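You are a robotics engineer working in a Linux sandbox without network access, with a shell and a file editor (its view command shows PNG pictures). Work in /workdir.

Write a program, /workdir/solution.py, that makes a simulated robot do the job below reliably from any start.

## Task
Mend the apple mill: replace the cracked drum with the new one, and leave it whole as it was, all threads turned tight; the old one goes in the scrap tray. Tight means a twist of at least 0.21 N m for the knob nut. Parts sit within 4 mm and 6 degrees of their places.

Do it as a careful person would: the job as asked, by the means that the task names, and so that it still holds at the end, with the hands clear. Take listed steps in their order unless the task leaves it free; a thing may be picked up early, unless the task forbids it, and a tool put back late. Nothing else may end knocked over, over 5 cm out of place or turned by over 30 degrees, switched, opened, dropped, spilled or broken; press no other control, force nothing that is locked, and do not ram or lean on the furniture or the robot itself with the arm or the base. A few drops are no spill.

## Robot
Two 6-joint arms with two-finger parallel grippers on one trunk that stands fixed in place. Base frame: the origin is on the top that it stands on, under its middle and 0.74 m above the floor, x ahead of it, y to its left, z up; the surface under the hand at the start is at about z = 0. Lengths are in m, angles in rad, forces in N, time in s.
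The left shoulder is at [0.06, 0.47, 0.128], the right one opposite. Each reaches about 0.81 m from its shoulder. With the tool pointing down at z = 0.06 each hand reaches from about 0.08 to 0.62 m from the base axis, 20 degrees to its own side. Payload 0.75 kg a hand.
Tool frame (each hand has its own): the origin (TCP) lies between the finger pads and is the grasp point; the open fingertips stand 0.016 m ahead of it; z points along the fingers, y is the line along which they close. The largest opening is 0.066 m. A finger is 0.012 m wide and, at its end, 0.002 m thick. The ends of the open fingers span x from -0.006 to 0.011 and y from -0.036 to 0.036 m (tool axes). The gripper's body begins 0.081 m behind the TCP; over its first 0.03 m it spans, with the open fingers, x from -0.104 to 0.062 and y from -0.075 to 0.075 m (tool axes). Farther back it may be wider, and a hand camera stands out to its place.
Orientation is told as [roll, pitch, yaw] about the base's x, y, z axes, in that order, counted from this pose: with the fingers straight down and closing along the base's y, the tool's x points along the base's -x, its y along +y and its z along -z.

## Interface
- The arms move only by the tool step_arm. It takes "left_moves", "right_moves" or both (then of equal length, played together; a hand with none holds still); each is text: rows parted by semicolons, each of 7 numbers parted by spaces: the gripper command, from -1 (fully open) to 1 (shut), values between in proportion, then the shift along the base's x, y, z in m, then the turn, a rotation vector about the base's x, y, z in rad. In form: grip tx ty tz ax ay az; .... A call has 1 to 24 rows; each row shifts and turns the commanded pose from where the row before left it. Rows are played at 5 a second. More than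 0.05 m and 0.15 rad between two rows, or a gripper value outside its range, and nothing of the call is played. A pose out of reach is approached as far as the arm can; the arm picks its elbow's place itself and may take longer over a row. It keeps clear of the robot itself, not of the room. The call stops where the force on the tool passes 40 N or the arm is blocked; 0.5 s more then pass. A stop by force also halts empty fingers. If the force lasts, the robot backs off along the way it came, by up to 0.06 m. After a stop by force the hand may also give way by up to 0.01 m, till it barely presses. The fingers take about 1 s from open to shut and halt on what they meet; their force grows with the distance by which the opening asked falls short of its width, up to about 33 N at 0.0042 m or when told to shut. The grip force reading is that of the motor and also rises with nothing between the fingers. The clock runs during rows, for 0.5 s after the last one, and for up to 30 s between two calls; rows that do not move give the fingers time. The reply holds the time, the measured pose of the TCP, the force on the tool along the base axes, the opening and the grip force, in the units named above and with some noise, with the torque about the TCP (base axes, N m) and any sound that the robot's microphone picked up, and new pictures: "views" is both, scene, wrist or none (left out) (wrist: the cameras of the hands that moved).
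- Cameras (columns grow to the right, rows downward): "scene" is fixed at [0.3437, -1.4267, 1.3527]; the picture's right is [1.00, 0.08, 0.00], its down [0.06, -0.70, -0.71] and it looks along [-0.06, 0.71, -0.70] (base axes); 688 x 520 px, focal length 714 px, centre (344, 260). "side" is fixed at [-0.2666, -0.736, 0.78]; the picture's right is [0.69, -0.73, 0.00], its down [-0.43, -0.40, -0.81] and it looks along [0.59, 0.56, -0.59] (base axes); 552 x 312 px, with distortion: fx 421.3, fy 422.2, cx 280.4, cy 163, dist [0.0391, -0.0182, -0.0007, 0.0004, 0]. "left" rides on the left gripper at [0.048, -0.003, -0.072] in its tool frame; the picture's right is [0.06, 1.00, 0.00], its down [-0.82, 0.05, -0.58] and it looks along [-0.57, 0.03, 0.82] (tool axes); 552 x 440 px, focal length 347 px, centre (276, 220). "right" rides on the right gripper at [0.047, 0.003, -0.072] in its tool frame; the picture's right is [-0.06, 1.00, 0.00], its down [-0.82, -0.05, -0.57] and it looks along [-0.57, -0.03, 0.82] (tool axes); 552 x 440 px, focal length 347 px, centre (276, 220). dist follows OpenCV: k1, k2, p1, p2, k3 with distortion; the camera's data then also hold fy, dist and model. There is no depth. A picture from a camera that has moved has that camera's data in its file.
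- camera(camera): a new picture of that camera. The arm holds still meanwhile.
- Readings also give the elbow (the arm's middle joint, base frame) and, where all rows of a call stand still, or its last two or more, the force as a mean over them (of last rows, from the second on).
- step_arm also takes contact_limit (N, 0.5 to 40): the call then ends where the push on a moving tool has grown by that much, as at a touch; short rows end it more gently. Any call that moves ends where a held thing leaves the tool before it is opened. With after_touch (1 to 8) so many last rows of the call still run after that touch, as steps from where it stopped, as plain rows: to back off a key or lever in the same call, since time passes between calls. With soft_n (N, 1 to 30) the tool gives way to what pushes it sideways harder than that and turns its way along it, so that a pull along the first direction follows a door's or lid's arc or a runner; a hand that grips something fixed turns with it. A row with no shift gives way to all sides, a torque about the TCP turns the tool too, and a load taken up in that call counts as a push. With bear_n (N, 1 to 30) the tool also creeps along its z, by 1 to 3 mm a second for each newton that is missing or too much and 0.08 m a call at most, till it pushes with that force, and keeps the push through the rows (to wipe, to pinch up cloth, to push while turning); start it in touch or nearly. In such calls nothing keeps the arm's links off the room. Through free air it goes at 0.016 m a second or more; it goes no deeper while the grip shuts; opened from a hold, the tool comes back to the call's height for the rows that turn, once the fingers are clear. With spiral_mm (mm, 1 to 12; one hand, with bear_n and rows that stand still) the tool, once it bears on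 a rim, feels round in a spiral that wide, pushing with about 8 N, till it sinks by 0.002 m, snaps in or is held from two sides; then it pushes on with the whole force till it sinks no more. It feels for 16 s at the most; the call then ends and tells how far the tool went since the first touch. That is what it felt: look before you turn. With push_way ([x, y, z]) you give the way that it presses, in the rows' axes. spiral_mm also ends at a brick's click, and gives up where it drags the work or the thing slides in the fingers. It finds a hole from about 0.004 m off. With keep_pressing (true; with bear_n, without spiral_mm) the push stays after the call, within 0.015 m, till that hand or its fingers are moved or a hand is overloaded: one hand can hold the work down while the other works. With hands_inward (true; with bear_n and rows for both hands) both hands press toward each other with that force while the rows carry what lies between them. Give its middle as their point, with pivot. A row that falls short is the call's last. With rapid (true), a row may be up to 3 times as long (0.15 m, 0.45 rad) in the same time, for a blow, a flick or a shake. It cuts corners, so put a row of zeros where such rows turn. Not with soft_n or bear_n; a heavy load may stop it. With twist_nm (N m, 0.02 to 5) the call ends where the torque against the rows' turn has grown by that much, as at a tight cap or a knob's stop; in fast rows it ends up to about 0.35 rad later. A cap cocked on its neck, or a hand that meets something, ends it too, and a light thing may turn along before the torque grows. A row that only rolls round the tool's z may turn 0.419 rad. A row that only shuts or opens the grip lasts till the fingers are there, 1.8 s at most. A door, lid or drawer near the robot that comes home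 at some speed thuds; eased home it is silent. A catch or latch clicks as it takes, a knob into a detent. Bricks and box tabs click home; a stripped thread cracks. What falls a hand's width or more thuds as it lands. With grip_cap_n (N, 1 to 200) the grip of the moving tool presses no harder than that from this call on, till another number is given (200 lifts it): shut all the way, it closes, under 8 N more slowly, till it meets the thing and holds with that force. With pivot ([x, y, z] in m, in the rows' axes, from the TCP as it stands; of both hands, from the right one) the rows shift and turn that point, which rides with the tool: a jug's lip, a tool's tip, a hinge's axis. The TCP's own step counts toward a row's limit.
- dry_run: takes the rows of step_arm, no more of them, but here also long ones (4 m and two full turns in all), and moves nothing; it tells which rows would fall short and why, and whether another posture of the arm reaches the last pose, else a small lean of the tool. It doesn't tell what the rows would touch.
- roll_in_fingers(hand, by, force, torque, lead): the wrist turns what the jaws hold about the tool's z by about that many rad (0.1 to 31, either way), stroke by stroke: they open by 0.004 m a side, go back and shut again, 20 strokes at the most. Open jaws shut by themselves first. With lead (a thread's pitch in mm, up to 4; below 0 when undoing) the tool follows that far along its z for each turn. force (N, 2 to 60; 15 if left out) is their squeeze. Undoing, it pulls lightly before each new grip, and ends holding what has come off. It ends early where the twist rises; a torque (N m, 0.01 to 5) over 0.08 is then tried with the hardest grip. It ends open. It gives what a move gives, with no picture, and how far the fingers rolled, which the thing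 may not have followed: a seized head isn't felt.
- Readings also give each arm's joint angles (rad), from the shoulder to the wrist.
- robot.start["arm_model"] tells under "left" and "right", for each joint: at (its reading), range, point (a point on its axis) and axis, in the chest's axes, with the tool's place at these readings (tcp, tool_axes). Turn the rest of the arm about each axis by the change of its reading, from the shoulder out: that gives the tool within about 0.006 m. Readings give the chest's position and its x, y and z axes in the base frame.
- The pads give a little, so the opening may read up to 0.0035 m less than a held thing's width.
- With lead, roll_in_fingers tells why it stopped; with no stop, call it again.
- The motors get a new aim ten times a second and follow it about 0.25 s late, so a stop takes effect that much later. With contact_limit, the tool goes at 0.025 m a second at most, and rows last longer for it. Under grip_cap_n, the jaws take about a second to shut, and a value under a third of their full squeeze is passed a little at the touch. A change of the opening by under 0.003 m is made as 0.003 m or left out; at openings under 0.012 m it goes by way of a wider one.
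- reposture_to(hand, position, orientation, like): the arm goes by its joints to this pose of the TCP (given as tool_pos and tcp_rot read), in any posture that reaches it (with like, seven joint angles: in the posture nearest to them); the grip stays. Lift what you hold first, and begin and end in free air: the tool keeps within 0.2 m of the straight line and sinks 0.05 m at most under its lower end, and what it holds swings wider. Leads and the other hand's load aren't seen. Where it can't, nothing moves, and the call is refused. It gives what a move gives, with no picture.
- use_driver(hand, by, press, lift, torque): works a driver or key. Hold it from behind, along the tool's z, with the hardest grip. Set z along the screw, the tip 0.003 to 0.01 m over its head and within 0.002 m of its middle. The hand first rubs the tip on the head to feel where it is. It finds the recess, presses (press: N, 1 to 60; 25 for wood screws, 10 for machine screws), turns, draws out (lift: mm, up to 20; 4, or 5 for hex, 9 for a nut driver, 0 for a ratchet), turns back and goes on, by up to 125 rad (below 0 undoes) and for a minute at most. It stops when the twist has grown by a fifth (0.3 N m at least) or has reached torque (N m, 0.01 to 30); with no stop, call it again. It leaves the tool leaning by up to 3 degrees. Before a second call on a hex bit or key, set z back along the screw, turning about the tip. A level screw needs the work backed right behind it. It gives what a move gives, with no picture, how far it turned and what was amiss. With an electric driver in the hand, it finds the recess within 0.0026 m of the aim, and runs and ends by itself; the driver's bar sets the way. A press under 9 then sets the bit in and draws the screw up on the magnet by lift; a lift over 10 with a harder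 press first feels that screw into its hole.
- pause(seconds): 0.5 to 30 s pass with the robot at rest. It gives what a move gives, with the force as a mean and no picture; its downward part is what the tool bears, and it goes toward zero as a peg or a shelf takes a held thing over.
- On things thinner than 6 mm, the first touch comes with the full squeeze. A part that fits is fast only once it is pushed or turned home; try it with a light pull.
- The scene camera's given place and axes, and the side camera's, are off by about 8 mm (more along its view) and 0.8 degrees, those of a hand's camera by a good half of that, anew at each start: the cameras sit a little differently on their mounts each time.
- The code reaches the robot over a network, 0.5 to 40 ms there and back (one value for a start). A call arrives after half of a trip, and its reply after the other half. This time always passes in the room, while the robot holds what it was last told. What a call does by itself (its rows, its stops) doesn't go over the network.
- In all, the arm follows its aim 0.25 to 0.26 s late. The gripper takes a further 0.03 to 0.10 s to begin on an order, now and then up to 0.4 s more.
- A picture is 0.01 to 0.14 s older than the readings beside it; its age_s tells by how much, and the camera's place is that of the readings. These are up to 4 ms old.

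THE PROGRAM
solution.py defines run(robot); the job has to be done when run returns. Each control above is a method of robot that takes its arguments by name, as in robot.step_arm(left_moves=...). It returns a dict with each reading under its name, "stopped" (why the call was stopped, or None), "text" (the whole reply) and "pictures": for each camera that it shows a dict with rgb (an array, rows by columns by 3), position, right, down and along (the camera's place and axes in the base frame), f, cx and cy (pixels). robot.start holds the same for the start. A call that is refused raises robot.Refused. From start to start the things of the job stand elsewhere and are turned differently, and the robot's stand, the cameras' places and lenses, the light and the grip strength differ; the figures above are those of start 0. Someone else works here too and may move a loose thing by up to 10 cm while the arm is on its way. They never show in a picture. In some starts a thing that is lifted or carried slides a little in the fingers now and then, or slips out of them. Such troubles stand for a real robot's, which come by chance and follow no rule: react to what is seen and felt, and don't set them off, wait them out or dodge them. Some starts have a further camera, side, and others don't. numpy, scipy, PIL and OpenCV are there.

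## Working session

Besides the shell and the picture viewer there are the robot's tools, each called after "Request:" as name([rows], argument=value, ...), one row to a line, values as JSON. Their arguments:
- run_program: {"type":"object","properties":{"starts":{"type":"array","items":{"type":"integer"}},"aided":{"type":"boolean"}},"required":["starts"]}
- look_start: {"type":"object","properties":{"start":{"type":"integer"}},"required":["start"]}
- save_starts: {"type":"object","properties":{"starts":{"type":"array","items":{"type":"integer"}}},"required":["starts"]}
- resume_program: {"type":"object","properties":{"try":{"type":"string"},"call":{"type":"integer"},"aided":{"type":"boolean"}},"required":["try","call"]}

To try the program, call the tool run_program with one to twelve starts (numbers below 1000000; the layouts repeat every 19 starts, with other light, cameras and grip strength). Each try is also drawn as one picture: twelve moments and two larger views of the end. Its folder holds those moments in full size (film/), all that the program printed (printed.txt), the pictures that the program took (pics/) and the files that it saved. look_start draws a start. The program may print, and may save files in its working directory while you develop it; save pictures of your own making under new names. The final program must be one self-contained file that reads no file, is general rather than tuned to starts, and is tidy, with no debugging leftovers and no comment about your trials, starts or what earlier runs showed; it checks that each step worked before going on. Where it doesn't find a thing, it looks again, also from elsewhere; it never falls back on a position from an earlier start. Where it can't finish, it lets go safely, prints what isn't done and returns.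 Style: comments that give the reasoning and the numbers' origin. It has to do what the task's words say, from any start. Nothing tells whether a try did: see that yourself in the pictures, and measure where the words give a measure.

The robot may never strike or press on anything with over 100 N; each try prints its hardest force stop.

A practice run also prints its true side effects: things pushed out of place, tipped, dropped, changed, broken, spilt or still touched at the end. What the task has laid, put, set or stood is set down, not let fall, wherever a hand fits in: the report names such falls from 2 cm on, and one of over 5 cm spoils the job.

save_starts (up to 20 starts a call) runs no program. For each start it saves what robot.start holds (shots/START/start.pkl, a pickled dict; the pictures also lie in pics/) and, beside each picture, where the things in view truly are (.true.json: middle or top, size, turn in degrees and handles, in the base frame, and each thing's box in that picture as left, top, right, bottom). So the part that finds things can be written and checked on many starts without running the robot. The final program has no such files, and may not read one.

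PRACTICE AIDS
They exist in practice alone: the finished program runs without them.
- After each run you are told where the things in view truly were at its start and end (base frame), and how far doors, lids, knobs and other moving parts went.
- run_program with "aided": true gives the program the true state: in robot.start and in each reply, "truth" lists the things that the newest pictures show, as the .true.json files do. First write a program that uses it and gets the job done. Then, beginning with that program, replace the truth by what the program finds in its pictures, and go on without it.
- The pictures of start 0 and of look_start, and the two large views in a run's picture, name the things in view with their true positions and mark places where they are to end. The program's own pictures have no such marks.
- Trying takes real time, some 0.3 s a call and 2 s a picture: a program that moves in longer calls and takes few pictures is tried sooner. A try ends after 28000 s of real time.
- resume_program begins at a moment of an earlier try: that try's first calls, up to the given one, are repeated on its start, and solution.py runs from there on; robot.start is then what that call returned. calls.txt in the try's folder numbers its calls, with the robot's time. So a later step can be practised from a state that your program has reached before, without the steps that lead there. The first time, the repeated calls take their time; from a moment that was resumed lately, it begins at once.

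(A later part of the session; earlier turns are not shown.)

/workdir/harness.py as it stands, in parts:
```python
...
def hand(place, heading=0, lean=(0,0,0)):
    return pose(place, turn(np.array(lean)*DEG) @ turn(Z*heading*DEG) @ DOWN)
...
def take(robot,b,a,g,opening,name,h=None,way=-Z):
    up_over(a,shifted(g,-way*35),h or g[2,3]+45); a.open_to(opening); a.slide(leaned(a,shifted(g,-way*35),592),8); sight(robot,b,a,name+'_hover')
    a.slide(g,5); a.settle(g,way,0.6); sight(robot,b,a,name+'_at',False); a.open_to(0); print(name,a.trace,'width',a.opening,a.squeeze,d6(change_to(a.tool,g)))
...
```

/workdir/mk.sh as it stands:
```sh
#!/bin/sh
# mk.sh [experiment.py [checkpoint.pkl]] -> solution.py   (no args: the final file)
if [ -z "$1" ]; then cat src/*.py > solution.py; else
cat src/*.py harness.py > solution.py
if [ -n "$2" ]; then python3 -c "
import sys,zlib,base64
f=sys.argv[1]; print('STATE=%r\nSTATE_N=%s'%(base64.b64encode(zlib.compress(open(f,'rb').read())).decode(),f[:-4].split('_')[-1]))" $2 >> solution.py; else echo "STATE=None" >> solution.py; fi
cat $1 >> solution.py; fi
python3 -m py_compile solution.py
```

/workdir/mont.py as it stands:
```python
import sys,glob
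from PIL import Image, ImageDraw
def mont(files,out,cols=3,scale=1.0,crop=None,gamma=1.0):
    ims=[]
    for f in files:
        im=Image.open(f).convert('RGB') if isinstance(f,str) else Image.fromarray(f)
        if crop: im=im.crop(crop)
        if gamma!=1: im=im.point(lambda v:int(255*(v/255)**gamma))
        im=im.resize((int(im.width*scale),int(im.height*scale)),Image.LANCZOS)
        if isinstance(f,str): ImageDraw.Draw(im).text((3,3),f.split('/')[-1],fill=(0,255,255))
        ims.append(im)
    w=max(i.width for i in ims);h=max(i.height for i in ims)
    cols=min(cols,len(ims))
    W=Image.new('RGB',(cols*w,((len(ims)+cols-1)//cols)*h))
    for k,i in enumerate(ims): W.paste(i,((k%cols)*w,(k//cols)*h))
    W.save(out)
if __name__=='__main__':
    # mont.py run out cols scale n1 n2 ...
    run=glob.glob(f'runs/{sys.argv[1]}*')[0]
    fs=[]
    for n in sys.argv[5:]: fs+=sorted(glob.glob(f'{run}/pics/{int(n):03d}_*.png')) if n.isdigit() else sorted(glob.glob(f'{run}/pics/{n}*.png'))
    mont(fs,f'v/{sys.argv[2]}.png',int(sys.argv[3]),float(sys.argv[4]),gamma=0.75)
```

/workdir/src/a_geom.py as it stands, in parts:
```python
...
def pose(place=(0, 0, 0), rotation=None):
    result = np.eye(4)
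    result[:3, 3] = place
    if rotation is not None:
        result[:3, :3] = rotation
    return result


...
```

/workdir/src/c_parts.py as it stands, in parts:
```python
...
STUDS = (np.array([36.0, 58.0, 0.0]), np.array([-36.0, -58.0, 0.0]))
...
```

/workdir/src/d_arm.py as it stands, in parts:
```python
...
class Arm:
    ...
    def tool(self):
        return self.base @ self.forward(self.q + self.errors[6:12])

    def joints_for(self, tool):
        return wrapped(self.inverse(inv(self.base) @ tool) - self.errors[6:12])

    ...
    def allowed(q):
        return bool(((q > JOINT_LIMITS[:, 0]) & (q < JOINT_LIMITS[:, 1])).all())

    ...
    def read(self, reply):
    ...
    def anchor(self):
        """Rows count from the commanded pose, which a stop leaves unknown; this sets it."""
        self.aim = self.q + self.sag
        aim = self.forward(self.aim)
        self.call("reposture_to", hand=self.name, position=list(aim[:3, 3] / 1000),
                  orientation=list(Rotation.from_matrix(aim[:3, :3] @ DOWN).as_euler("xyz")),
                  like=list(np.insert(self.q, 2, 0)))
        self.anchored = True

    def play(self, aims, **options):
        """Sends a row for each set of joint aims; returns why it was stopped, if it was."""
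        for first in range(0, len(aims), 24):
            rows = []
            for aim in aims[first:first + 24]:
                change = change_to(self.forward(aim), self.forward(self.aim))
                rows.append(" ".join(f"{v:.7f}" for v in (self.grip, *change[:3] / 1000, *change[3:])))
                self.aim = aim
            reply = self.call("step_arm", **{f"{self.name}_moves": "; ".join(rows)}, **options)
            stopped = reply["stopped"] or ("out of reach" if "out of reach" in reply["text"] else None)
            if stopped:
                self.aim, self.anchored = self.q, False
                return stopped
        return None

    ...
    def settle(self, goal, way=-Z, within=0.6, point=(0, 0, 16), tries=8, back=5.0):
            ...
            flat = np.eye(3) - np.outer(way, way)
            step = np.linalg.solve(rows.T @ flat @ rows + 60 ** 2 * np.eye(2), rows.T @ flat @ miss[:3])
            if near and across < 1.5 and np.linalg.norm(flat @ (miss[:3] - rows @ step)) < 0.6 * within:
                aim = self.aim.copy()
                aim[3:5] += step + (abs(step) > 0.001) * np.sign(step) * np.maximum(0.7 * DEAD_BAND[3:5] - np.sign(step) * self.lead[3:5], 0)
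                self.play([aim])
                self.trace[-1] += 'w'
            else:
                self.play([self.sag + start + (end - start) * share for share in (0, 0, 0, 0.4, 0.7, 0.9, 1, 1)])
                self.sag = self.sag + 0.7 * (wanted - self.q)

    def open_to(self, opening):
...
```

```bash
cd /workdir && cat harness.py exp3.py exp4.py lib.py mv.py meas.py
```

```text
# ---- dev harness (never part of the final file)
import pickle, base64, zlib, time, io
np.set_printoptions(precision=1, suppress=True, linewidth=220)
class Proxy:
    def __init__(s, robot, n=0): s._r, s.n, s.start, s.Refused, s.log, s.truth = robot, n, robot.start, robot.Refused, [], {}; s.note(robot.start)
    def note(s, r):
        for t in r.get('truth') or []: s.truth[t['name']] = t
        s.last = r
    def __getattr__(s, k):
        f = getattr(s._r, k)
        def g(**a):
            s.n += 1
            r = f(**a); s.note(r)
            odd = [l for l in r['text'].split('\n') if l and not l.startswith(('t:', 'left_', 'right_', 'chest', 'truth')) and 'joints allow' not in l]
            if k != 'camera' and (odd or r['stopped']): print('   [%d %s]' % (s.n, k), r['stopped'], ' | '.join(odd)[:300])
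            return r
        return g
class _P(pickle.Pickler):
    def persistent_id(s, o):
        if isinstance(o, Proxy): return 'robot'
        if isinstance(o, Shape):
            for k, v in globals().items():
                if v is o: return 'g:' + k
        if isinstance(o, type) and globals().get(o.__name__) is o and o.__module__ == Arm.__module__: return 'g:' + o.__name__
        if isinstance(o, dict) and 'pictures' in o: return 'start'
        if isinstance(o, View): return 'none'
def checkpoint(robot, name, state):
    b = io.BytesIO(); _P(b).dump(state); open(f'ck_{name}_{robot.n}.pkl', 'wb').write(b.getvalue()); print('CHECKPOINT', name, robot.n)
def restore(robot):
    class U(pickle.Unpickler):
        def persistent_load(s, k): return robot if k == 'robot' else robot.start if k == 'start' else None if k == 'none' else globals()[k[2:]]
    robot.n = STATE_N
    return U(io.BytesIO(zlib.decompress(base64.b64decode(STATE)))).load()
def d6(c): return np.r_[c[:3], c[3:] / DEG]
def keep(robot, view, name, **more):
    pickle.dump(dict(n=robot.n, camera=view.camera, png=cv2.imencode('.png', view.rgb)[1], f=view.f, centre=view.centre, blind=np.packbits(view.blind), **more), open(f'view_{robot.n:04d}_{name}.pkl', 'wb'))
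def hand(place, heading=0, lean=(0,0,0)):
    return pose(place, turn(np.array(lean)*DEG) @ turn(Z*heading*DEG) @ DOWN)
def sight(robot,b,a,name,learn=True):
    v=b.look(a); before=a.tool
    if learn:
        s=b.sight_mill(a,v)
        print(robot.n,a.name,name,'share %.2f n %d'%(s.share,s.count),'jump',d6(change_to(a.tool,before)))
    keep(robot,v,name,tool=a.tool,opening=a.opening,arm=a.name,tint=a.tint,truth=robot.last.get('truth')); return v
def extra(r): return {k:v for k,v in r.items() if not k.startswith(('left','right','text','pictures','truth','chest')) and v is not None}
def true(robot, name):
    return [(np.array(t.get('centre', t.get('top'))) * 1000, t['yaw'], t.get('tilt')) for t in robot.last.get('truth') or [] if t['name'] == name]
def table_tint(view):
    c=view.colour[~view.blind]; c=c[(c[:,2]>4.4)&(abs(c[:,0]-.07)<.15)&(abs(c[:,1]+.2)<.2)]
    return np.median(c[:,:2],0)-TABLE_HUE
def leaned(a,g,limit=585):
    out=unit(np.cross(Z,g[:3,3]-apply(a.base,a.shoulder)))
    for k in range(60):
        t=pose(g[:3,3],turn(-out*k*DEG)@g[:3,:3])
        if a.stretch(t)<limit and a.joints_for(t)[4]<2.1: return t
def calib(robot):
    m=np.array(robot.truth['wooden hopper']['centre'])*1000*[1,1,0]
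    b=Bench(robot,pose(-m)); L,R=b.arms; b.m=m
    for a in b.arms: a.anchor(); a.slide(hand((0,a.side*330-m[1],320),0),30)
    for a in (L,R):
        s=a.side
        for k,(p,h,l) in enumerate([((-40,s*170,320),-s*70,(0,0,0)),((-90,s*90,290),-s*30,(-s*10,0,0)),((60,s*120,280),-s*110,(-s*10,0,0)),((0,s*190,200),-s*90,(-s*20,0,0)),((-70,s*140,170),-s*50,(0,-15,0))]):
            a.slide(leaned(a,hand(p,h,l)),25)
            if k==0:
                v=b.look(a); a.tint=table_tint(v); f=b.seat_camera(a,v)
            v=b.look(a); b.sight_mill(a,v)
        print(a.name,d6(a.errors[:6]),a.errors[6:12]/DEG,d6(a.errors[12:]))
        a.slide(shifted(a.tool,Z*120),30); a.slide(hand((0,s*330-m[1],320),0),30)
    return b
def up_over(a,g,h):
    t=a.tool
    if t[2,3]<h: a.slide(leaned(a,shifted(t,Z*(h-t[2,3]))),12)
    a.slide(leaned(a,shifted(g,Z*(h-g[2,3]))),20)
def unscrew(robot,b,a,k):
    nut=b.nuts[k]; g=hand(STUDS[k]+Z*197,0)
    def rolled(g,q6):
        q=a.joints_for(g); return g@pose((0,0,0),turn(-a.side*Z*(q6-q[5])))
    start=-2.7*a.side
    up_over(a,g,235); sight(robot,b,a,'hover')
    a.follow([np.r_[a.q[:5],start]],60); a.slide(rolled(g,start),5); a.open_to(46)
    for i in range(12):
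        n0=robot.n; ok=a.settle(rolled(g,start),within=1.2,tries=3,back=3)
        a.open_to(0); w=a.opening; t0=a.torque[2]; z0=a.tool[2,3]
        q0=a.joints_for(g); g=shifted(g,Z*1.25*5.4/2/np.pi); d=a.joints_for(g)-q0; d[5]=-2*start
        n=14; aim0=a.aim
        st=a.play([a.aim+d*(j+1)/n for j in range(n)]); t1=a.torque[2]; z1=a.tool[2,3]; keepaim=a.aim
        a.slide(shifted(a.tool,Z*5),4,free=False); rise=a.tool[2,3]-z1
        print(i,'calls',robot.n-n0,a.trace,'w %.1f %.1f'%(w,a.opening),'tq',t0,t1,'z %.1f %.1f rise %.1f'%(z0,z1,rise),a.force,st)
        if rise>2: break
        a.play([keepaim]); a.open_to(42)
        a.play([a.aim-np.r_[0,0,0,0,0,d[5]*(j+1)/14] for j in range(14)])
    a.slide(shifted(a.tool,Z*8),4); sight(robot,b,a,'free',False); print(true(robot,'knob nut'),d6(change_to(a.tool,g)))
    return g[2,3]-197
def lower(robot,a,g,over=4):
    a.slide(shifted(g,Z*12),8); a.settle(shifted(g,Z*8),within=1.5); a.slide(shifted(g,-Z*over),2,free=False)
    print('lower',d6(change_to(a.tool,g)),a.force,extra(a.reply))
def take(robot,b,a,g,opening,name,h=None,way=-Z):
    up_over(a,shifted(g,-way*35),h or g[2,3]+45); a.open_to(opening); a.slide(leaned(a,shifted(g,-way*35),592),8); sight(robot,b,a,name+'_hover')
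    a.slide(g,5); a.settle(g,way,0.6); sight(robot,b,a,name+'_at',False); a.open_to(0); print(name,a.trace,'width',a.opening,a.squeeze,d6(change_to(a.tool,g)))
def away(b,a): up_over(a,hand((0,a.side*330-b.m[1],300),0),300)
def tr(robot,name): return [(t['centre'],t['yaw'],t['tilt']) for t in robot.last.get('truth') or [] if t['name']==name]
def spot_thing(robot,b,a,v,shape,where,own):
    s=locate(v,shape,where,own+2*a.doubt_at(where[:3,3])); print('  spot share %.2f n %d'%(s.share,s.count),d6(change_to(s.pose,where))); return s.pose
def run(robot):
    robot=Proxy(robot); rng=np.random.default_rng(0)
    L,R=[Arm(robot,n) for n in ('left','right')]
    for a in (L,R): a.anchor()
    L.slide(hand((250,400,300)),30); a=R
    for c,way in (((255,-180,200),-Z),((291,-2,222),-Z),((200,-300,60),-Z),((255,-200,135),Y),((150,-160,100),Y)):
        a.slide(hand((c[0],c[1],235)),25)
        for k in range(5):
            g=nudged(hand(c),np.r_[rng.uniform(-1,1,3)*3,rng.uniform(-1,1,3)*0.01])
            a.slide(shifted(g,-way*(10 if c[2]>210 else 20)),8); a.slide(g,5); ok=a.settle(g,way,0.4)
            tr=' '.join(a.trace); a.slide(shifted(g,way*4),2); m=change_to(a.tool@pose((0,0,16)),g@pose((0,0,16)))[:3]
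            print(c,tr,'| on',m-4*way)
        print('sag',a.sag*1000)
        a.slide(hand((c[0],c[1],235)),25)
def run(robot):
    robot=Proxy(robot); b=restore(robot); L,R=b.arms
    for a,k,spot,h in ((R,1,(-140,-100),0),(L,0,(-30,125),0)):
        if a is L: h=175
        g=hand((0,STUDS[k][1],120),0 if a is R else 180)
        print(a.joints_for(g))
        if not a.allowed(a.joints_for(g)): g=hand((0,STUDS[k][1],120),0)
        take(robot,b,a,g,32,'cap',200)
        b.untouched.remove(b.caps[k])
        for dz in (10,30,58):
            a.slide(shifted(g,Z*dz),3,free=False); print(dz,d6(change_to(a.tool,g)),a.force,a.opening)
        sight(robot,b,a,'cap_up',False); print(tr(robot,'bearing cap'))
        p=pose((*spot,30),g[:3,:3]); up_over(a,p,190); lower(robot,a,p,2); a.open_to(32); a.slide(shifted(p,Z*50),8); a.open_to(66); sight(robot,b,a,'cap_down',False); print(tr(robot,'bearing cap'))
        b.caps[k].pose=pose((*spot,0))
        s=a.side
        for p,h,l in (((20,s*90,165),-s*90,(-s*15,0,0)),((-30,s*50,165),-s*20,(0,0,0))):
            up_over(a,hand(p,h,l),190); a.slide(hand(p,h,l),10); sight(robot,b,a,'open')
        away(b,a)
    checkpoint(robot,'caps',b)
    a=L; g=hand((0,0,99),-90)
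    take(robot,b,a,g,66,'old',190)
    for dz in (10,30,60):
        a.slide(shifted(g,Z*dz),3,free=False); print(dz,d6(change_to(a.tool,g)),a.force,a.opening)
    sight(robot,b,a,'old_up',False); print(tr(robot,'cracked drum'))
    p=hand((175,277,36.5),-90); up_over(a,p,190); sight(robot,b,a,'old_over',False); lower(robot,a,p,2); a.open_to(60); a.slide(shifted(p,Z*60),8); a.open_to(66); sight(robot,b,a,'old_down',False); print(tr(robot,'cracked drum'))
    b.old_drum.pose=pose((175,277,27.5))
    for p,h,l in (((20,90,165),-90,(-15,0,0)),((-30,30,165),-10,(0,0,0)),((20,30,165),-150,(0,0,0))):
        up_over(a,hand(p,h,l),190); a.slide(hand(p,h,l),10); sight(robot,b,a,'empty')
    checkpoint(robot,'empty',b)
    for p,h,l in (((15,250,150),0,(0,0,0)),((15,260,150),-90,(0,0,0)),((0,230,160),-140,(0,0,0)),((175,260,150),0,(0,0,0)),((175,280,150),-90,(0,0,0))):
        up_over(a,hand(p,h,l),190); a.slide(hand(p,h,l),10); sight(robot,b,a,'stand',False)
    for p,h,l in (((-191,204,80),-34,(0,0,0)),((-191,204,70),-124,(0,0,0)),((-181,214,90),-90,(0,0,0))):
        up_over(a,hand(p,h,l),150); a.slide(hand(p,h,l),10); sight(robot,b,a,'new',False)
    print(robot.last['truth'])
import glob,os
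_d=os.path.dirname(os.path.abspath(__file__))
for _f in sorted(glob.glob(_d+'/src/*.py')): exec(compile(open(_f).read(),_f,'exec'))
np.set_printoptions(precision=2,suppress=True,linewidth=200)
import json,pickle,time
from PIL import Image
def loadpic(path):
    c=json.load(open(path+'.json')); c['rgb']=np.array(Image.open(path+'.png').convert('RGB')); return c
def overlay(view,outs,scale=2,crop=None,gamma=0.7):
    im=(255*(view.rgb/255.)**gamma).astype(np.uint8); im=cv2.resize(im,None,fx=scale,fy=scale,interpolation=cv2.INTER_CUBIC)
    cols=[(0,255,255),(255,0,255),(0,255,0),(60,60,255),(255,255,255)]
    for k,o in enumerate(outs):
        px=o if isinstance(o,np.ndarray) else o.pixels
        for p in px:
            q=(p+.5)*scale-.5; cv2.circle(im,(int(q[0]*8),int(q[1]*8)),8,cols[k%5],-1,cv2.LINE_AA,3)
    if crop: im=im[int(crop[1]*scale):int(crop[3]*scale),int(crop[0]*scale):int(crop[2]*scale)]
    return im

def loadview(run,n):
    f=sorted(glob.glob(f'{_d}/runs/{run}*/view_{int(n):04d}_*.pkl'))[0]; d=pickle.load(open(f,'rb'))
    rgb=cv2.imdecode(d['png'],1); C=d['camera']
    v=View(dict(rgb=rgb,f=d['f'],cx=d['centre'][0]+.5,cy=d['centre'][1]+.5,position=C[:3,3]/1000,right=C[:3,0],down=C[:3,1],along=C[:3,2]),C,d.get('tint',(0,0)))
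    v.blind=np.unpackbits(d['blind'])[:v.blind.size].reshape(v.blind.shape)>0; v.d=d; v.name=f.split('/')[-1][5:-4]
    return v
def d6(c): return np.r_[c[:3], c[3:] / DEG]
def label(im,t):
    im=np.ascontiguousarray(im); cv2.putText(im,t,(4,14),0,.5,(0,255,255),1); return im
# mv.py RUN COLS SCALE n|name ...   -> v/a.png
import sys
from lib import *
from mont import mont
run=sys.argv[1]; ns=[]
for a in sys.argv[4:]:
    ns+=[a] if a.isdigit() else [f.split('view_')[1][:4] for f in sorted(glob.glob(f'runs/{run}*/view_*_{a}*.pkl'))]
ims=[]
for n in ns:
    v=loadview(run,n); ims.append(label(overlay(v,v.d.get('marks',[]),float(sys.argv[3])),v.name))
mont(ims,'v/a.png',int(sys.argv[2]))
# parametric bundle adjustment: model(g) -> list of solids (world); views get cameras adjusted
from lib import *
from mont import mont
def ba(views,p,model,reaches,fixed=(),sig=3,cam=(10,3),centre=(0,0,0),quiet=False,creases=True):
    keys=[k for k in p if k not in fixed]; p0=dict(p); I=np.eye(4); C=pose(centre)
    mk=lambda p:Shape(*[s.moved(inv(C)) for s in model(type('G',(),p))],creases=creases)
    acc=np.zeros((len(views),6))
    for reach in reaches:
        S=mk(p); dE=[(mk({**p,k:p[k]+.01}).edges-S.edges)/.01 for k in keys]
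        n=len(keys); N=n+6*len(views); data=[]
        for i,v in enumerate(views):
            o=Outline(v,S,C,getattr(v,'others',()),gap=3); px,J=o.motion(v,C); Jn=np.einsum('ni,nij->nj',o.normals,J)
            if not len(px): continue
            off,w=edges_across(v,o,reach)
            A=np.zeros((len(px),N)); A[:,n+6*i:n+6*i+6]=Jn
            for j,d in enumerate(dE): A[:,j]=(Jn[:,:3]*(d[o.edge,0]*(1-o.part[:,None])+d[o.edge,1]*o.part[:,None])).sum(1)
            data.append((A,off,w))
        A,off,w=(np.vstack(a) for a in zip(*data)); x=np.zeros(N)
        pr=np.r_[np.full(n,1/sig**2),np.tile([1/cam[0]**2]*3+[1/(cam[1]*DEG)**2]*3,len(views))]; mu=np.r_[[p0[k]-p[k] for k in keys],-acc.ravel()]
        for s in np.geomspace(reach/2,0.6,12):
            r=off-(A@x)[:,None]; g=w*np.exp(-.5*(r/s)**2); W=g.sum(1)/(g.sum(1)+0.1); tgt=(g*off).sum(1)/(g.sum(1)+1e-9)
            H=(A.T*W)@A/s**2/4+np.diag(pr); x=np.linalg.solve(H,(A.T*W)@tgt/s**2/4+pr*mu)
        p={**p,**{k:p[k]+x[j] for j,k in enumerate(keys)}}; acc+=x[n:].reshape(-1,6)
        for i,v in enumerate(views): v.camera=C@inv(nudged(C,x[n+6*i:n+6*i+6]))@v.camera
    print('inl',W.mean().round(2),'rms',np.sqrt((W*(tgt-A@x)**2).sum()/W.sum()).round(2))
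    sd=np.sqrt(np.diag(np.linalg.inv(H)))
    if not quiet: print(' '.join(f'{k}={p[k]:.2f}'+('?' if sd[j]>0.3 else '') for j,k in enumerate(keys)))
    ba.acc=acc
    return p
def show(views,p,model,cols=3,scale=1.2,crop=None,out='v/a.png',gamma=.6):
    S=Shape(*model(type('G',(),p)))
    mont([overlay(v,[Outline(v,S,np.eye(4),getattr(v,'others',()),gap=5)],scale,crop,gamma) for v in views],out,cols)
def oldview(k,run='002_start8'):
    v=View(loadpic(f'runs/{run}/pics/'+k)); h=k[4:]; s=1 if h=='left' else -1
    mount=pose((47.6,-2.9*s,-71.7),np.array([[.06*s,-.8166,-.574],[.9982,.049*s,.0347*s],[0,-.5751,.8181]]))
    v.camera=mount; m=finger_shadow(v,np.eye(4),66); v.blind=cv2.dilate(m.astype(np.uint8),np.ones((25,25)))>0; v.camera=v.told
    return v
```

View /workdir/start0/pics/000_scene.png

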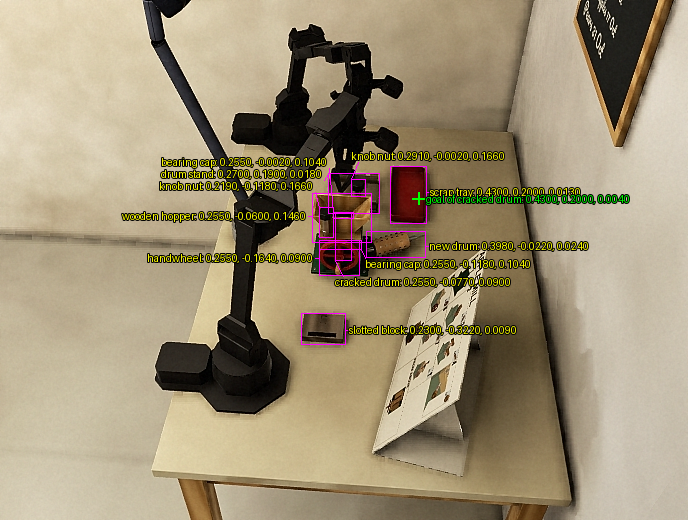

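```bash
cd /workdir && ls runs/018_start8 runs/017_start8 | head -80; cat shots/8/pics/*scene.true.json | head -150; ls shots/8/pics
```

```text
runs/017_start8:
calls.txt
ck_ring_326.pkl
film
film.png
pics
printed.txt
solution.py
view_0288_wheel_down.pkl
view_0292_wheel_face.pkl
view_0297_wheel_face.pkl
view_0301_ring_front.pkl
view_0306_ring_hover.pkl
view_0308_ring_at.pkl
view_0311_ring_out.pkl
view_0313_ring_out.pkl
view_0315_ring_out.pkl
view_0317_ring_out.pkl
view_0320_ring_over.pkl
view_0326_ring_down.pkl

runs/018_start8:
calls.txt
film
film.png
pics
printed.txt
solution.py
view_0331_cap_hover.pkl
view_0341_cap_at.pkl
{"time_s": 0.0, "things": [{"name": "new drum", "centre": [0.064, 0.144, 0.024], "size": [0.172, 0.047, 0.047], "yaw": -124.0, "tilt": 0, "foot_top_z": [0.0, 0.047], "box": [253, 310, 272, 352]}, {"name": "spacer ring", "centre": [0.255, -0.133, 0.089], "size": [0.024, 0.024, 0.013], "yaw": 90.0, "tilt": 90, "foot_top_z": [0.077, 0.101]}, {"name": "handwheel", "centre": [0.255, -0.164, 0.09], "size": [0.1, 0.1, 0.046], "yaw": 90.0, "tilt": 90, "foot_top_z": [0.039, 0.14], "box": [387, 307, 417, 346]}, {"name": "bearing cap", "centre": [0.255, -0.002, 0.104], "size": [0.014, 0.104, 0.028], "yaw": -90.0, "tilt": 0, "foot_top_z": [0.09, 0.118], "box": [342, 291, 373, 311]}, {"name": "bearing cap", "centre": [0.255, -0.118, 0.104], "size": [0.014, 0.104, 0.028], "yaw": -90.0, "tilt": 0, "foot_top_z": [0.09, 0.118], "box": [376, 305, 408, 330]}, {"name": "wooden hopper", "centre": [0.255, -0.06, 0.146], "size": [0.136, 0.144, 0.056], "yaw": -90.0, "tilt": 0, "foot_top_z": [0.118, 0.174], "box": [341, 265, 409, 321]}, {"name": "knob nut", "centre": [0.291, -0.002, 0.166], "size": [0.033, 0.033, 0.08], "yaw": -90.0, "tilt": 0, "foot_top_z": [0.126, 0.206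], "box": [361, 255, 375, 274]}, {"name": "knob nut", "centre": [0.219, -0.118, 0.166], "size": [0.033, 0.033, 0.08], "yaw": -90.0, "tilt": 0, "foot_top_z": [0.126, 0.206], "box": [376, 283, 391, 316]}, {"name": "cracked drum", "centre": [0.255, -0.077, 0.09], "size": [0.172, 0.047, 0.047], "yaw": -90.0, "tilt": 0, "foot_top_z": [0.067, 0.114], "box": [355, 295, 407, 330]}, {"name": "scrap tray inside", "top": [0.43, 0.2, 0.004], "size": [0.22, 0.09], "yaw": -90.0}, {"name": "drum stand", "centre": [0.27, 0.19, 0.018], "size": [0.14, 0.15, 0.036], "yaw": -90.0, "tilt": 0, "foot_top_z": [0.0, 0.036], "box": [275, 269, 345, 319]}, {"name": "leaflet", "centre": [0.495, -0.257, 0.133], "size": [0.42, 0.193, 0.265], "yaw": -95.0, "tilt": 0, "foot_top_z": [0.0, 0.265], "box": [409, 207, 591, 388]}, {"name": "scrap tray", "centre": [0.43, 0.2, 0.013], "size": [0.23, 0.1, 0.025], "yaw": -90.0, "tilt": 0, "foot_top_z": [0.0, 0.025], "box": [311, 249, 374, 285]}, {"name": "slotted block", "centre": [0.23, -0.322, 0.009], "size": [0.074, 0.1, 0.018], "yaw": -90.0, "tilt": 0, "foot_top_z": [0.0, 0.018], "box": [423, 373, 475, 403]}]}000_left.json
000_left.png
000_left.true.json
000_right.json
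000_right.png
000_right.true.json
000_scene.json
000_scene.png
000_scene.true.json
000_side.json
000_side.png
000_side.true.json
```

```bash
cd /workdir && python3 mv.py 018 2 1.5 331 341 && cat runs/018_start8/printed.txt | cut -c1-300 | head -30
```

```text
[1.  0.2 1.7 0.1 1.2 1.1]
331 right cap_hover share 0.85 n 219 jump [ 0.7 -0.4  0.1 -0.   0.4 -0.1]
   [335 step_arm] stopped in row 8 (right hand): the force on the tool passed its limit at 40 N (the readings are from after the stop); the commanded pose is now the measured one stops so far: 1, the hardest at 40 N | stopped in row 8 (right hand): the force on the tool passed its limit at 40 N (the
   [336 step_arm] stopped in row 8 (right hand): the force on the tool passed its limit at 40 N (the readings are from after the stop); the commanded pose is now the measured one stops so far: 2, the hardest at 40 N | stopped in row 8 (right hand): the force on the tool passed its limit at 40 N (the
   [337 step_arm] stopped in row 7 (right hand): the force on the tool passed its limit at 44 N (the readings are from after the stop); the commanded pose is now the measured one stops so far: 3, the hardest at 44 N | stopped in row 7 (right hand): the force on the tool passed its limit at 44 N (the
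   [338 step_arm] stopped in row 6 (right hand): the force on the tool passed its limit at 44 N (the readings are from after the stop); the commanded pose is now the measured one stops so far: 4, the hardest at 44 N | stopped in row 6 (right hand): the force on the tool passed its limit at 44 N (the
   [339 step_arm] stopped in row 6 (right hand): the force on the tool passed its limit at 42 N (the readings are from after the stop); the commanded pose is now the measured one stops so far: 5, the hardest at 44 N | stopped in row 6 (right hand): the force on the tool passed its limit at 42 N (the
   [340 step_arm] stopped in row 3 (right hand): the force on the tool passed its limit at 42 N (the readings are from after the stop); the commanded pose is now the measured one stops so far: 6, the hardest at 44 N | stopped in row 3 (right hand): the force on the tool passed its limit at 42 N (the
   [341 step_arm] None stops so far: 6, the hardest at 44 N
   [342 step_arm] None stops so far: 6, the hardest at 44 N
cap ['3.1/8.5/1.4', '3.4/8.2/1.5', '3.3/8.2/1.4', '3.3/8.7/1.4', '3.7/8.7/1.4', '3.9/8.7/1.4', '3.9/8.3/1.4', '4.2/8.8/1.4', '4.3/8.9/1.4'] width 13.899999999999999 29.6 [-0.1  0.4  9.4  0.7 -0.2  0.2]
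Traceback (most recent call last):
  File "solution.py", line 935, in run
    a.slide(shifted(g,Z*dz),3,free=False); print(dz,d6(change_to(a.tool,g)),a.force,a.opening)
    ~~~~~~~^^^^^^^^^^^^^^^^^^^^^^^^^^^^^^
  File "solution.py", line 704, in slide
    return self.follow(self.line(goal), speed, free, **options)
           ~~~~~~~~~~~^^^^^^^^^^^^^^^^^^^^^^^^^^^^^^^^^^^^^^^^^
  File "solution.py", line 687, in follow
    stopped = self.play(aims, **options)
  File "solution.py", line 658, in play
    reply = self.call("step_arm", **{f"{self.name}_moves": "; ".join(rows)}, **options)
  File "solution.py", line 637, in call
    raise Trouble(f"{method} was refused: {refusal}") from None
<run_path>.Trouble: step_arm was refused: row 1 steps farther than a row can; nothing moved
```

View /workdir/v/a.png

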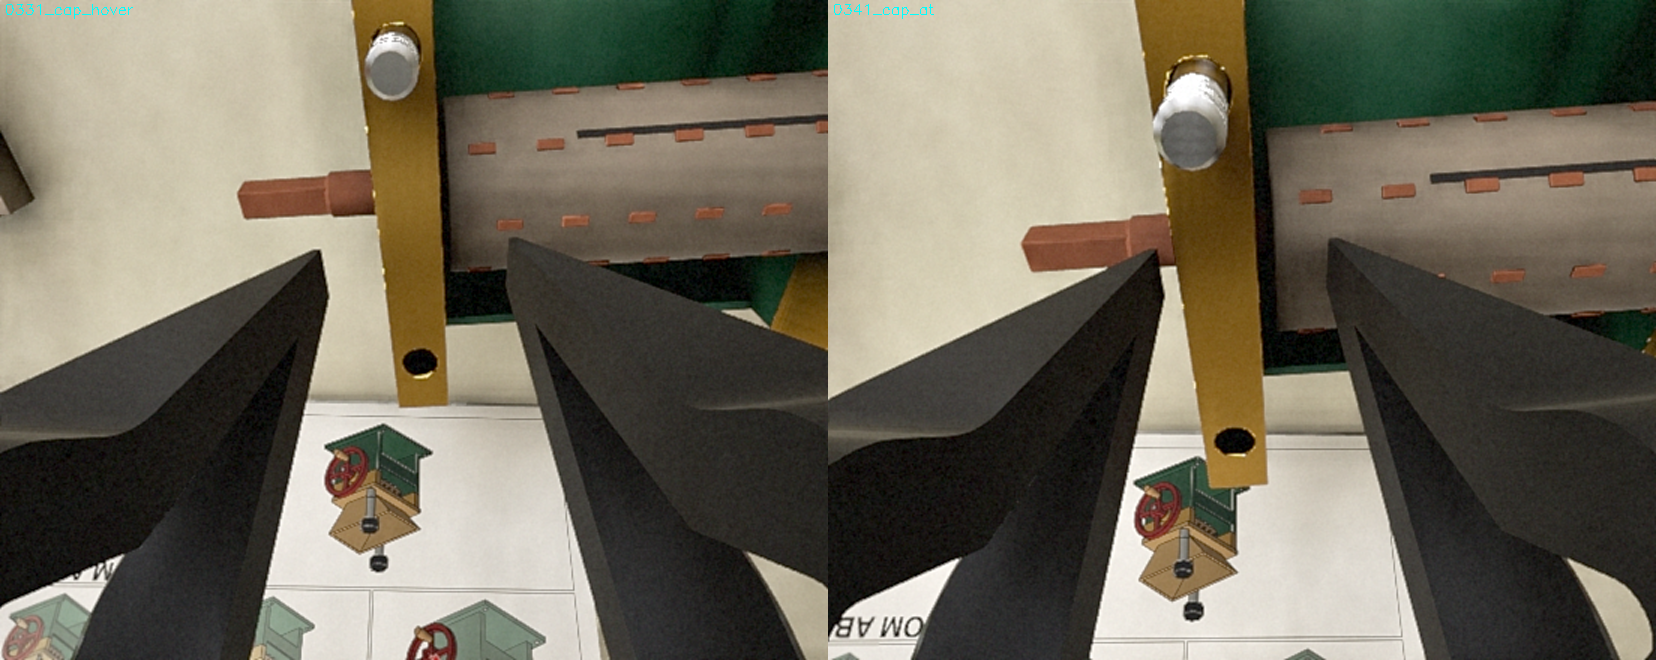

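```bash
cd /workdir && python3 - <<'E'
import re
s=open('src/d_arm.py').read()
s=s.replace("""                self.play([self.sag + start + (end - start) * share for share in (0, 0, 0, 0.4, 0.7, 0.9, 1, 1)])
                self.sag = self.sag + 0.7 * (wanted - self.q)
""","""                if self.play([self.sag + start + (end - start) * share for share in (0, 0, 0, 0.4, 0.7, 0.9, 1, 1)]):
                    return False
                # A joint that a second try leaves far short is held by something.
                if attempt > 0 and (goal[:3, 3] - self.tool[:3, 3]) @ way > 3:
                    return False
                self.sag = self.sag + 0.7 * (wanted - self.q)
""")
s=s.replace("self.aim, self.anchored = self.q, False\n                return stopped","self.aim = self.q\n                return stopped")
open('src/d_arm.py','w').write(s)
s=open('exp4.py').read()
s=s.replace("""        if a is L: h=175
        g=hand((0,STUDS[k][1],120),0 if a is R else 180)
        print(a.joints_for(g))
        if not a.allowed(a.joints_for(g)): g=hand((0,STUDS[k][1],120),0)
        take(robot,b,a,g,32,'cap',200)""","""        g=hand((-14.4 if a is R else 3.6,STUDS[k][1],124.5 if a is R else 129),0)
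        take(robot,b,a,g,26,'cap',200)""")
s=s.replace("p=pose((*spot,30),g[:3,:3])","p=pose((spot[0]+g[0,3],spot[1],g[2,3]-90),g[:3,:3])")
open('exp4.py','w').write(s)
E
./mk.sh exp4.py runs/017_start8/ck_ring_326.pkl
```

```text
(no output)
```

Request:
resume_program(try="017_start8", call=326, aided=true)

```text
start 8: the program ran to its end; ended at 920 s after 130 calls; force stops 0; side effects: none; picture: runs/019_start8/film.png
truly, at the start (base frame, m): new drum middle [0.064, 0.144, 0.024], turned -124.0 degrees; spacer ring middle [0.255, -0.133, 0.089], turned 90.0 degrees; handwheel middle [0.255, -0.164, 0.09], turned 90.0 degrees; bearing cap middle [0.255, -0.002, 0.104], turned -90.0 degrees; bearing cap middle [0.255, -0.118, 0.104], turned -90.0 degrees; wooden hopper middle [0.255, -0.06, 0.146], turned -90.0 degrees; knob nut middle [0.291, -0.002, 0.166], turned -90.0 degrees; knob nut middle [0.219, -0.118, 0.166], turned -90.0 degrees; cracked drum middle [0.255, -0.077, 0.09], turned -90.0 degrees; scrap tray inside top [0.43, 0.2, 0.004], turned -90.0 degrees; drum stand middle [0.27, 0.19, 0.018], turned -90.0 degrees; leaflet middle [0.495, -0.257, 0.133], turned -95.0 degrees; scrap tray middle [0.43, 0.2, 0.013], turned -90.0 degrees; slotted block middle [0.23, -0.322, 0.009], turned -90.0 degrees
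truly, at the end (base frame, m): new drum middle [0.064, 0.144, 0.024], turned -124.0 degrees; spacer ring middle [0.23, -0.305, 0.027], turned -180.0 degrees; handwheel middle [0.23, -0.37, 0.054], turned 89.0 degrees; bearing cap middle [0.226, 0.064, 0.014], turned -91.0 degrees; bearing cap middle [0.116, -0.161, 0.014], turned -90.0 degrees; wooden hopper middle [0.256, 0.347, 0.028], turned -90.0 degrees; knob nut middle [0.385, 0.05, 0.04], turned 134.0 degrees; knob nut middle [0.103, -0.23, 0.04], turned -4.0 degrees; cracked drum middle [0.428, 0.2, 0.027], turned -90.0 degrees; scrap tray inside top [0.43, 0.2, 0.004], turned -90.0 degrees; drum stand middle [0.27, 0.19, 0.018], turned -90.0 degrees; slotted block middle [0.23, -0.326, 0.009], turned -90.0 degrees; leaflet middle [0.495, -0.257, 0.133], turned -95.0 degrees; scrap tray middle [0.43, 0.2, 0.013], turned -90.0 degrees
dth 45.5 30.0 [-0.2 -0.4 -0.9 -0.   0.4 -0.1]
10 [ 0.2  0.4  6.9  0.2 -0.1 -0.1] [-5.9 16.1 -5.3] 45.5
30 [ 0.1 -0.1 27.   0.4 -0.1  0.4] [-5.2 13.  -5.4] 45.5
60 [-1.9  6.2 63.4 -0.7 -0.4  0.3] [-0.2  0.9 -2. ] 45.5
[([0.253, -0.073, 0.155], -89.0, 12)]
lower [-0.7  0.1 -1.2  0.  -0.   0.1] [ 0.3 -0.4  0.6] {'t': 805.0}
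[([0.428, 0.2, 0.027], -90.0, 11)]
414 left empty share 0.68 n 313 jump [-1.   0.7  1.4  0.5 -0.2  0.2]
418 left empty share 0.61 n 253 jump [ 2.2  1.5  0.6 -0.5  0.6 -0.1]
423 left empty share 0.66 n 268 jump [-3.4 -3.5 -0.2  1.2 -1.2  0. ]
CHECKPOINT empty 423
[{'name': 'new drum', 'centre': [0.064, 0.144, 0.024], 'size': [0.172, 0.047, 0.047], 'yaw': -124.0, 'tilt': 0, 'foot_top_z': [0.0, 0.047]}, {'name': 'spacer ring', 'centre': [0.23, -0.305, 0.027], 'size': [0.024, 0.024, 0.013], 'yaw': -180.0, 'tilt': 90, 'foot_top_z': [0.013, 0.042]}, {'name': 'handwheel', 'centre': [0.23, -0.37, 0.054], 'size': [0.1, 0.1, 0.046], 'yaw': 89.0, 'tilt': 94, 'foot_top_z': [0.002, 0.105]}, {'name': 'bearing cap', 'centre': [0.226, 0.064, 0.014], 'size': [0.014, 0.104, 0.028], 'yaw': -91.0, 'tilt': 0, 'foot_top_z': [0.0, 0.028]}, {'name': 'bearing cap', 'centre': [0.116, -0.161, 0.014], 'size': [0.014, 0.104, 0.028], 'yaw': -90.0, 'tilt': 0, 'foot_top_z': [0.0, 0.028]}, {'name': 'wooden hopper', 'centre': [0.256, 0.347, 0.028], 'size': [0.136, 0.144, 0.056], 'yaw': -90.0, 'tilt': 0, 'foot_top_z': [0.0, 0.056]}, {'name': 'knob nut', 'centre': [0.385, 0.05, 0.04], 'size': [0.033, 0.033, 0.08], 'yaw': 134.0, 'tilt': 0, 'foot_top_z': [0.0, 0.08]}, {'name': 'knob nut', 'centre': [0.103, -0.23, 0.04], 'size': [0.033, 0.033, 0.08], 'yaw': -4.0, 'tilt': 0, 'foot_top_z': [0.0, 0.08]}, {'name': 'cracked drum', 'centre': [0.428, 0.2, 0.027], 'size': [0.172, 0.047, 0.047], 'yaw': -90.0, 'tilt': 11, 'foot_top_z': [-0.001, 0.055]}, {'name': 'scrap tray inside', 'top': [0.43, 0.2, 0.004], 'size': [0.22, 0.09], 'yaw': -90.0}, {'name': 'drum stand', 'centre': [0.27, 0.19, 0.018], 'size': [0.14, 0.15, 0.036], 'yaw': -90.0, 'tilt': 0, 'foot_top_z': [0.0, 0.036]}, {'name': 'slotted block', 'centre': [0.23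, -0.326, 0.009], 'size': [0.074, 0.1, 0.018], 'yaw': -90.0, 'tilt': 0, 'foot_top_z': [0.0, 0.018]}, {'name': 'leaflet', 'centre': [0.495, -0.257, 0.133], 'size': [0.42, 0.193, 0.265], 'yaw': -95.0, 'tilt': 0, 'foot_top_z': [0.0, 0.265]}, {'name': 'scrap tray', 'centre': [0.43, 0.2, 0.013], 'size': [0.23, 0.1, 0.025], 'yaw': -90.0, 'tilt': 0, 'foot_top_z': [0.0, 0.025]}]
```

```bash
cd /workdir && cut -c1-260 runs/019_start8/printed.txt | head -32; ls runs/019_start8 | grep -v png | tr '\n' ' '; python3 mv.py 019 3 1 cap_up cap_down open
```

```text
331 right cap_hover share 0.82 n 211 jump [ 1.3 -0.3 -0.6  0.1  0.3 -0.2]
cap ['1.0/-0.3/0.2w', '2.8/-2.3/0.5', '0.5/-0.4/0.1'] width 13.700000000000001 30.1 [-0.7  0.6 -0.5 -0.  -0.   0. ]
10 [-1.  -0.4  4.7 -0.6  0.3 -0.1] [ 2.   5.5 -8.9] 13.700000000000001
30 [-0.7 -0.8 22.8 -0.8  0.5 -0.3] [ 0.6  4.5 -8. ] 13.700000000000001
58 [-1.4 -1.4 52.2 -1.1  0.5 -0.1] [ 2.7  5.  -4.1] 13.700000000000001
[([0.255, -0.002, 0.104], -90.0, 0), ([0.254, -0.119, 0.158], -90.0, 0)]
lower [-0.4  0.1 -0.1  0.3 -0.1 -0.2] [-0.8 -1.4 11.2] {'t': 673.1}
[([0.255, -0.002, 0.104], -90.0, 0), ([0.116, -0.161, 0.014], -90.0, 0)]
353 right open share 0.71 n 352 jump [-1.5 -0.8 -0.4  0.4 -0.4  0.1]
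357 right open share 0.62 n 265 jump [ 1.4 -0.4 -0.2 -0.2  0.3  0.1]
363 left cap_hover share 0.65 n 182 jump [0.6 1.3 0.1 0.1 0.2 0. ]
cap ['0.5/0.5/0.3'] width 13.700000000000001 30.3 [-0.4 -0.1 -0.3 -0.  -0.2  0. ]
10 [-0.9  0.7  5.3  0.2  0.1  0.1] [-1.5 -1.3 -7.4] 13.700000000000001
30 [ 0.   1.2 24.   0.2  0.1 -0.3] [-1.   1.3 -7.1] 13.700000000000001
58 [-0.9  1.4 55.6  0.1  0.1  0. ] [-5.6 12.5 -7.8] 13.700000000000001
[([0.255, -0.001, 0.16], -91.0, 1), ([0.116, -0.161, 0.014], -90.0, 0)]
lower [-0.1 -0.5  0.1 -0.3 -0.  -0.2] [ 0.3 -2.3  7.1] {'t': 735.2}
[([0.226, 0.064, 0.014], -91.0, 0), ([0.116, -0.161, 0.014], -90.0, 0)]
383 left open share 0.68 n 297 jump [-0.5  0.5 -0.2 -0.3 -0.1 -0.1]
387 left open share 0.66 n 262 jump [2.1 0.1 0.1 0.  0.5 0. ]
CHECKPOINT caps 389
393 left old_hover share 0.51 n 158 jump [-1.3 -0.8 -0.9 -0.4 -0.4 -0.3]
old ['0.4/-0.5/0.3'] width 45.5 30.0 [-0.2 -0.4 -0.9 -0.   0.4 -0.1]
10 [ 0.2  0.4  6.9  0.2 -0.1 -0.1] [-5.9 16.1 -5.3] 45.5
30 [ 0.1 -0.1 27.   0.4 -0.1  0.4] [-5.2 13.  -5.4] 45.5
60 [-1.9  6.2 63.4 -0.7 -0.4  0.3] [-0.2  0.9 -2. ] 45.5
[([0.253, -0.073, 0.155], -89.0, 12)]
lower [-0.7  0.1 -1.2  0.  -0.   0.1] [ 0.3 -0.4  0.6] {'t': 805.0}
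[([0.428, 0.2, 0.027], -90.0, 11)]
414 left empty share 0.68 n 313 jump [-1.   0.7  1.4  0.5 -0.2  0.2]
418 left empty share 0.61 n 253 jump [ 2.2  1.5  0.6 -0.5  0.6 -0.1]
423 left empty share 0.66 n 268 jump [-3.4 -3.5 -0.2  1.2 -1.2  0. ]
calls.txt ck_caps_389.pkl ck_empty_423.pkl film pics printed.txt solution.py view_0331_cap_hover.pkl view_0335_cap_at.pkl view_0340_cap_up.pkl view_0349_cap_down.pkl view_0353_open.pkl view_0357_open.pkl view_0363_cap_hover.pkl view_0365_cap_at.pkl view_0370_cap_up.pkl view_0379_cap_down.pkl view_0383_open.pkl view_0387_open.pkl view_0393_old_hover.pkl view_0395_old_at.pkl view_0400_old_up.pkl view_0403_old_over.pkl view_0410_old_down.pkl view_0414_empty.pkl view_0418_empty.pkl view_0423_empty.pkl view_0428_stand.pkl view_0432_stand.pkl view_0436_stand.pkl view_0441_stand.pkl view_0445_stand.pkl view_0448_new.pkl view_0452_new.pkl view_0456_new.pkl 
```

View /workdir/v/a.png

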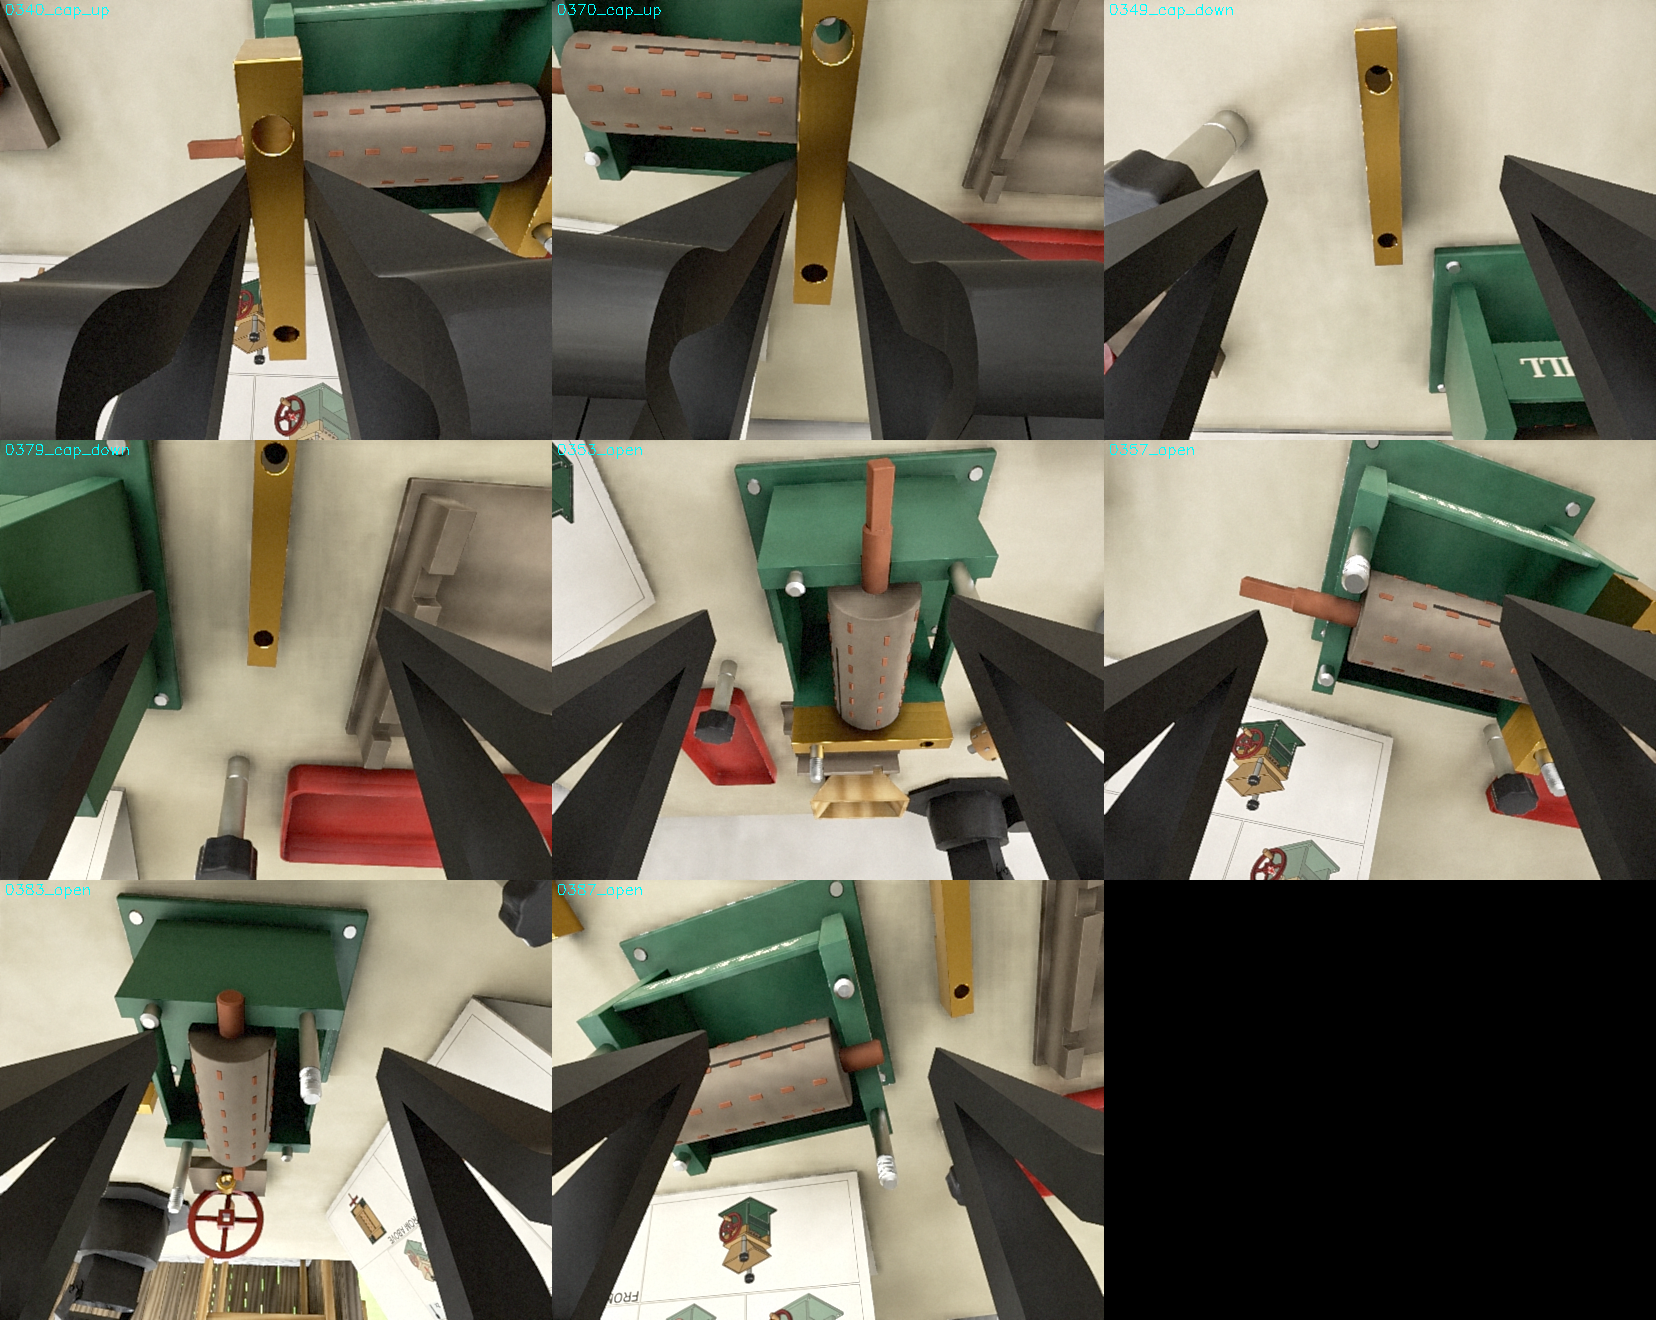

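```bash
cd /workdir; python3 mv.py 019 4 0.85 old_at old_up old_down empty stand
```

```text
(no output)
```

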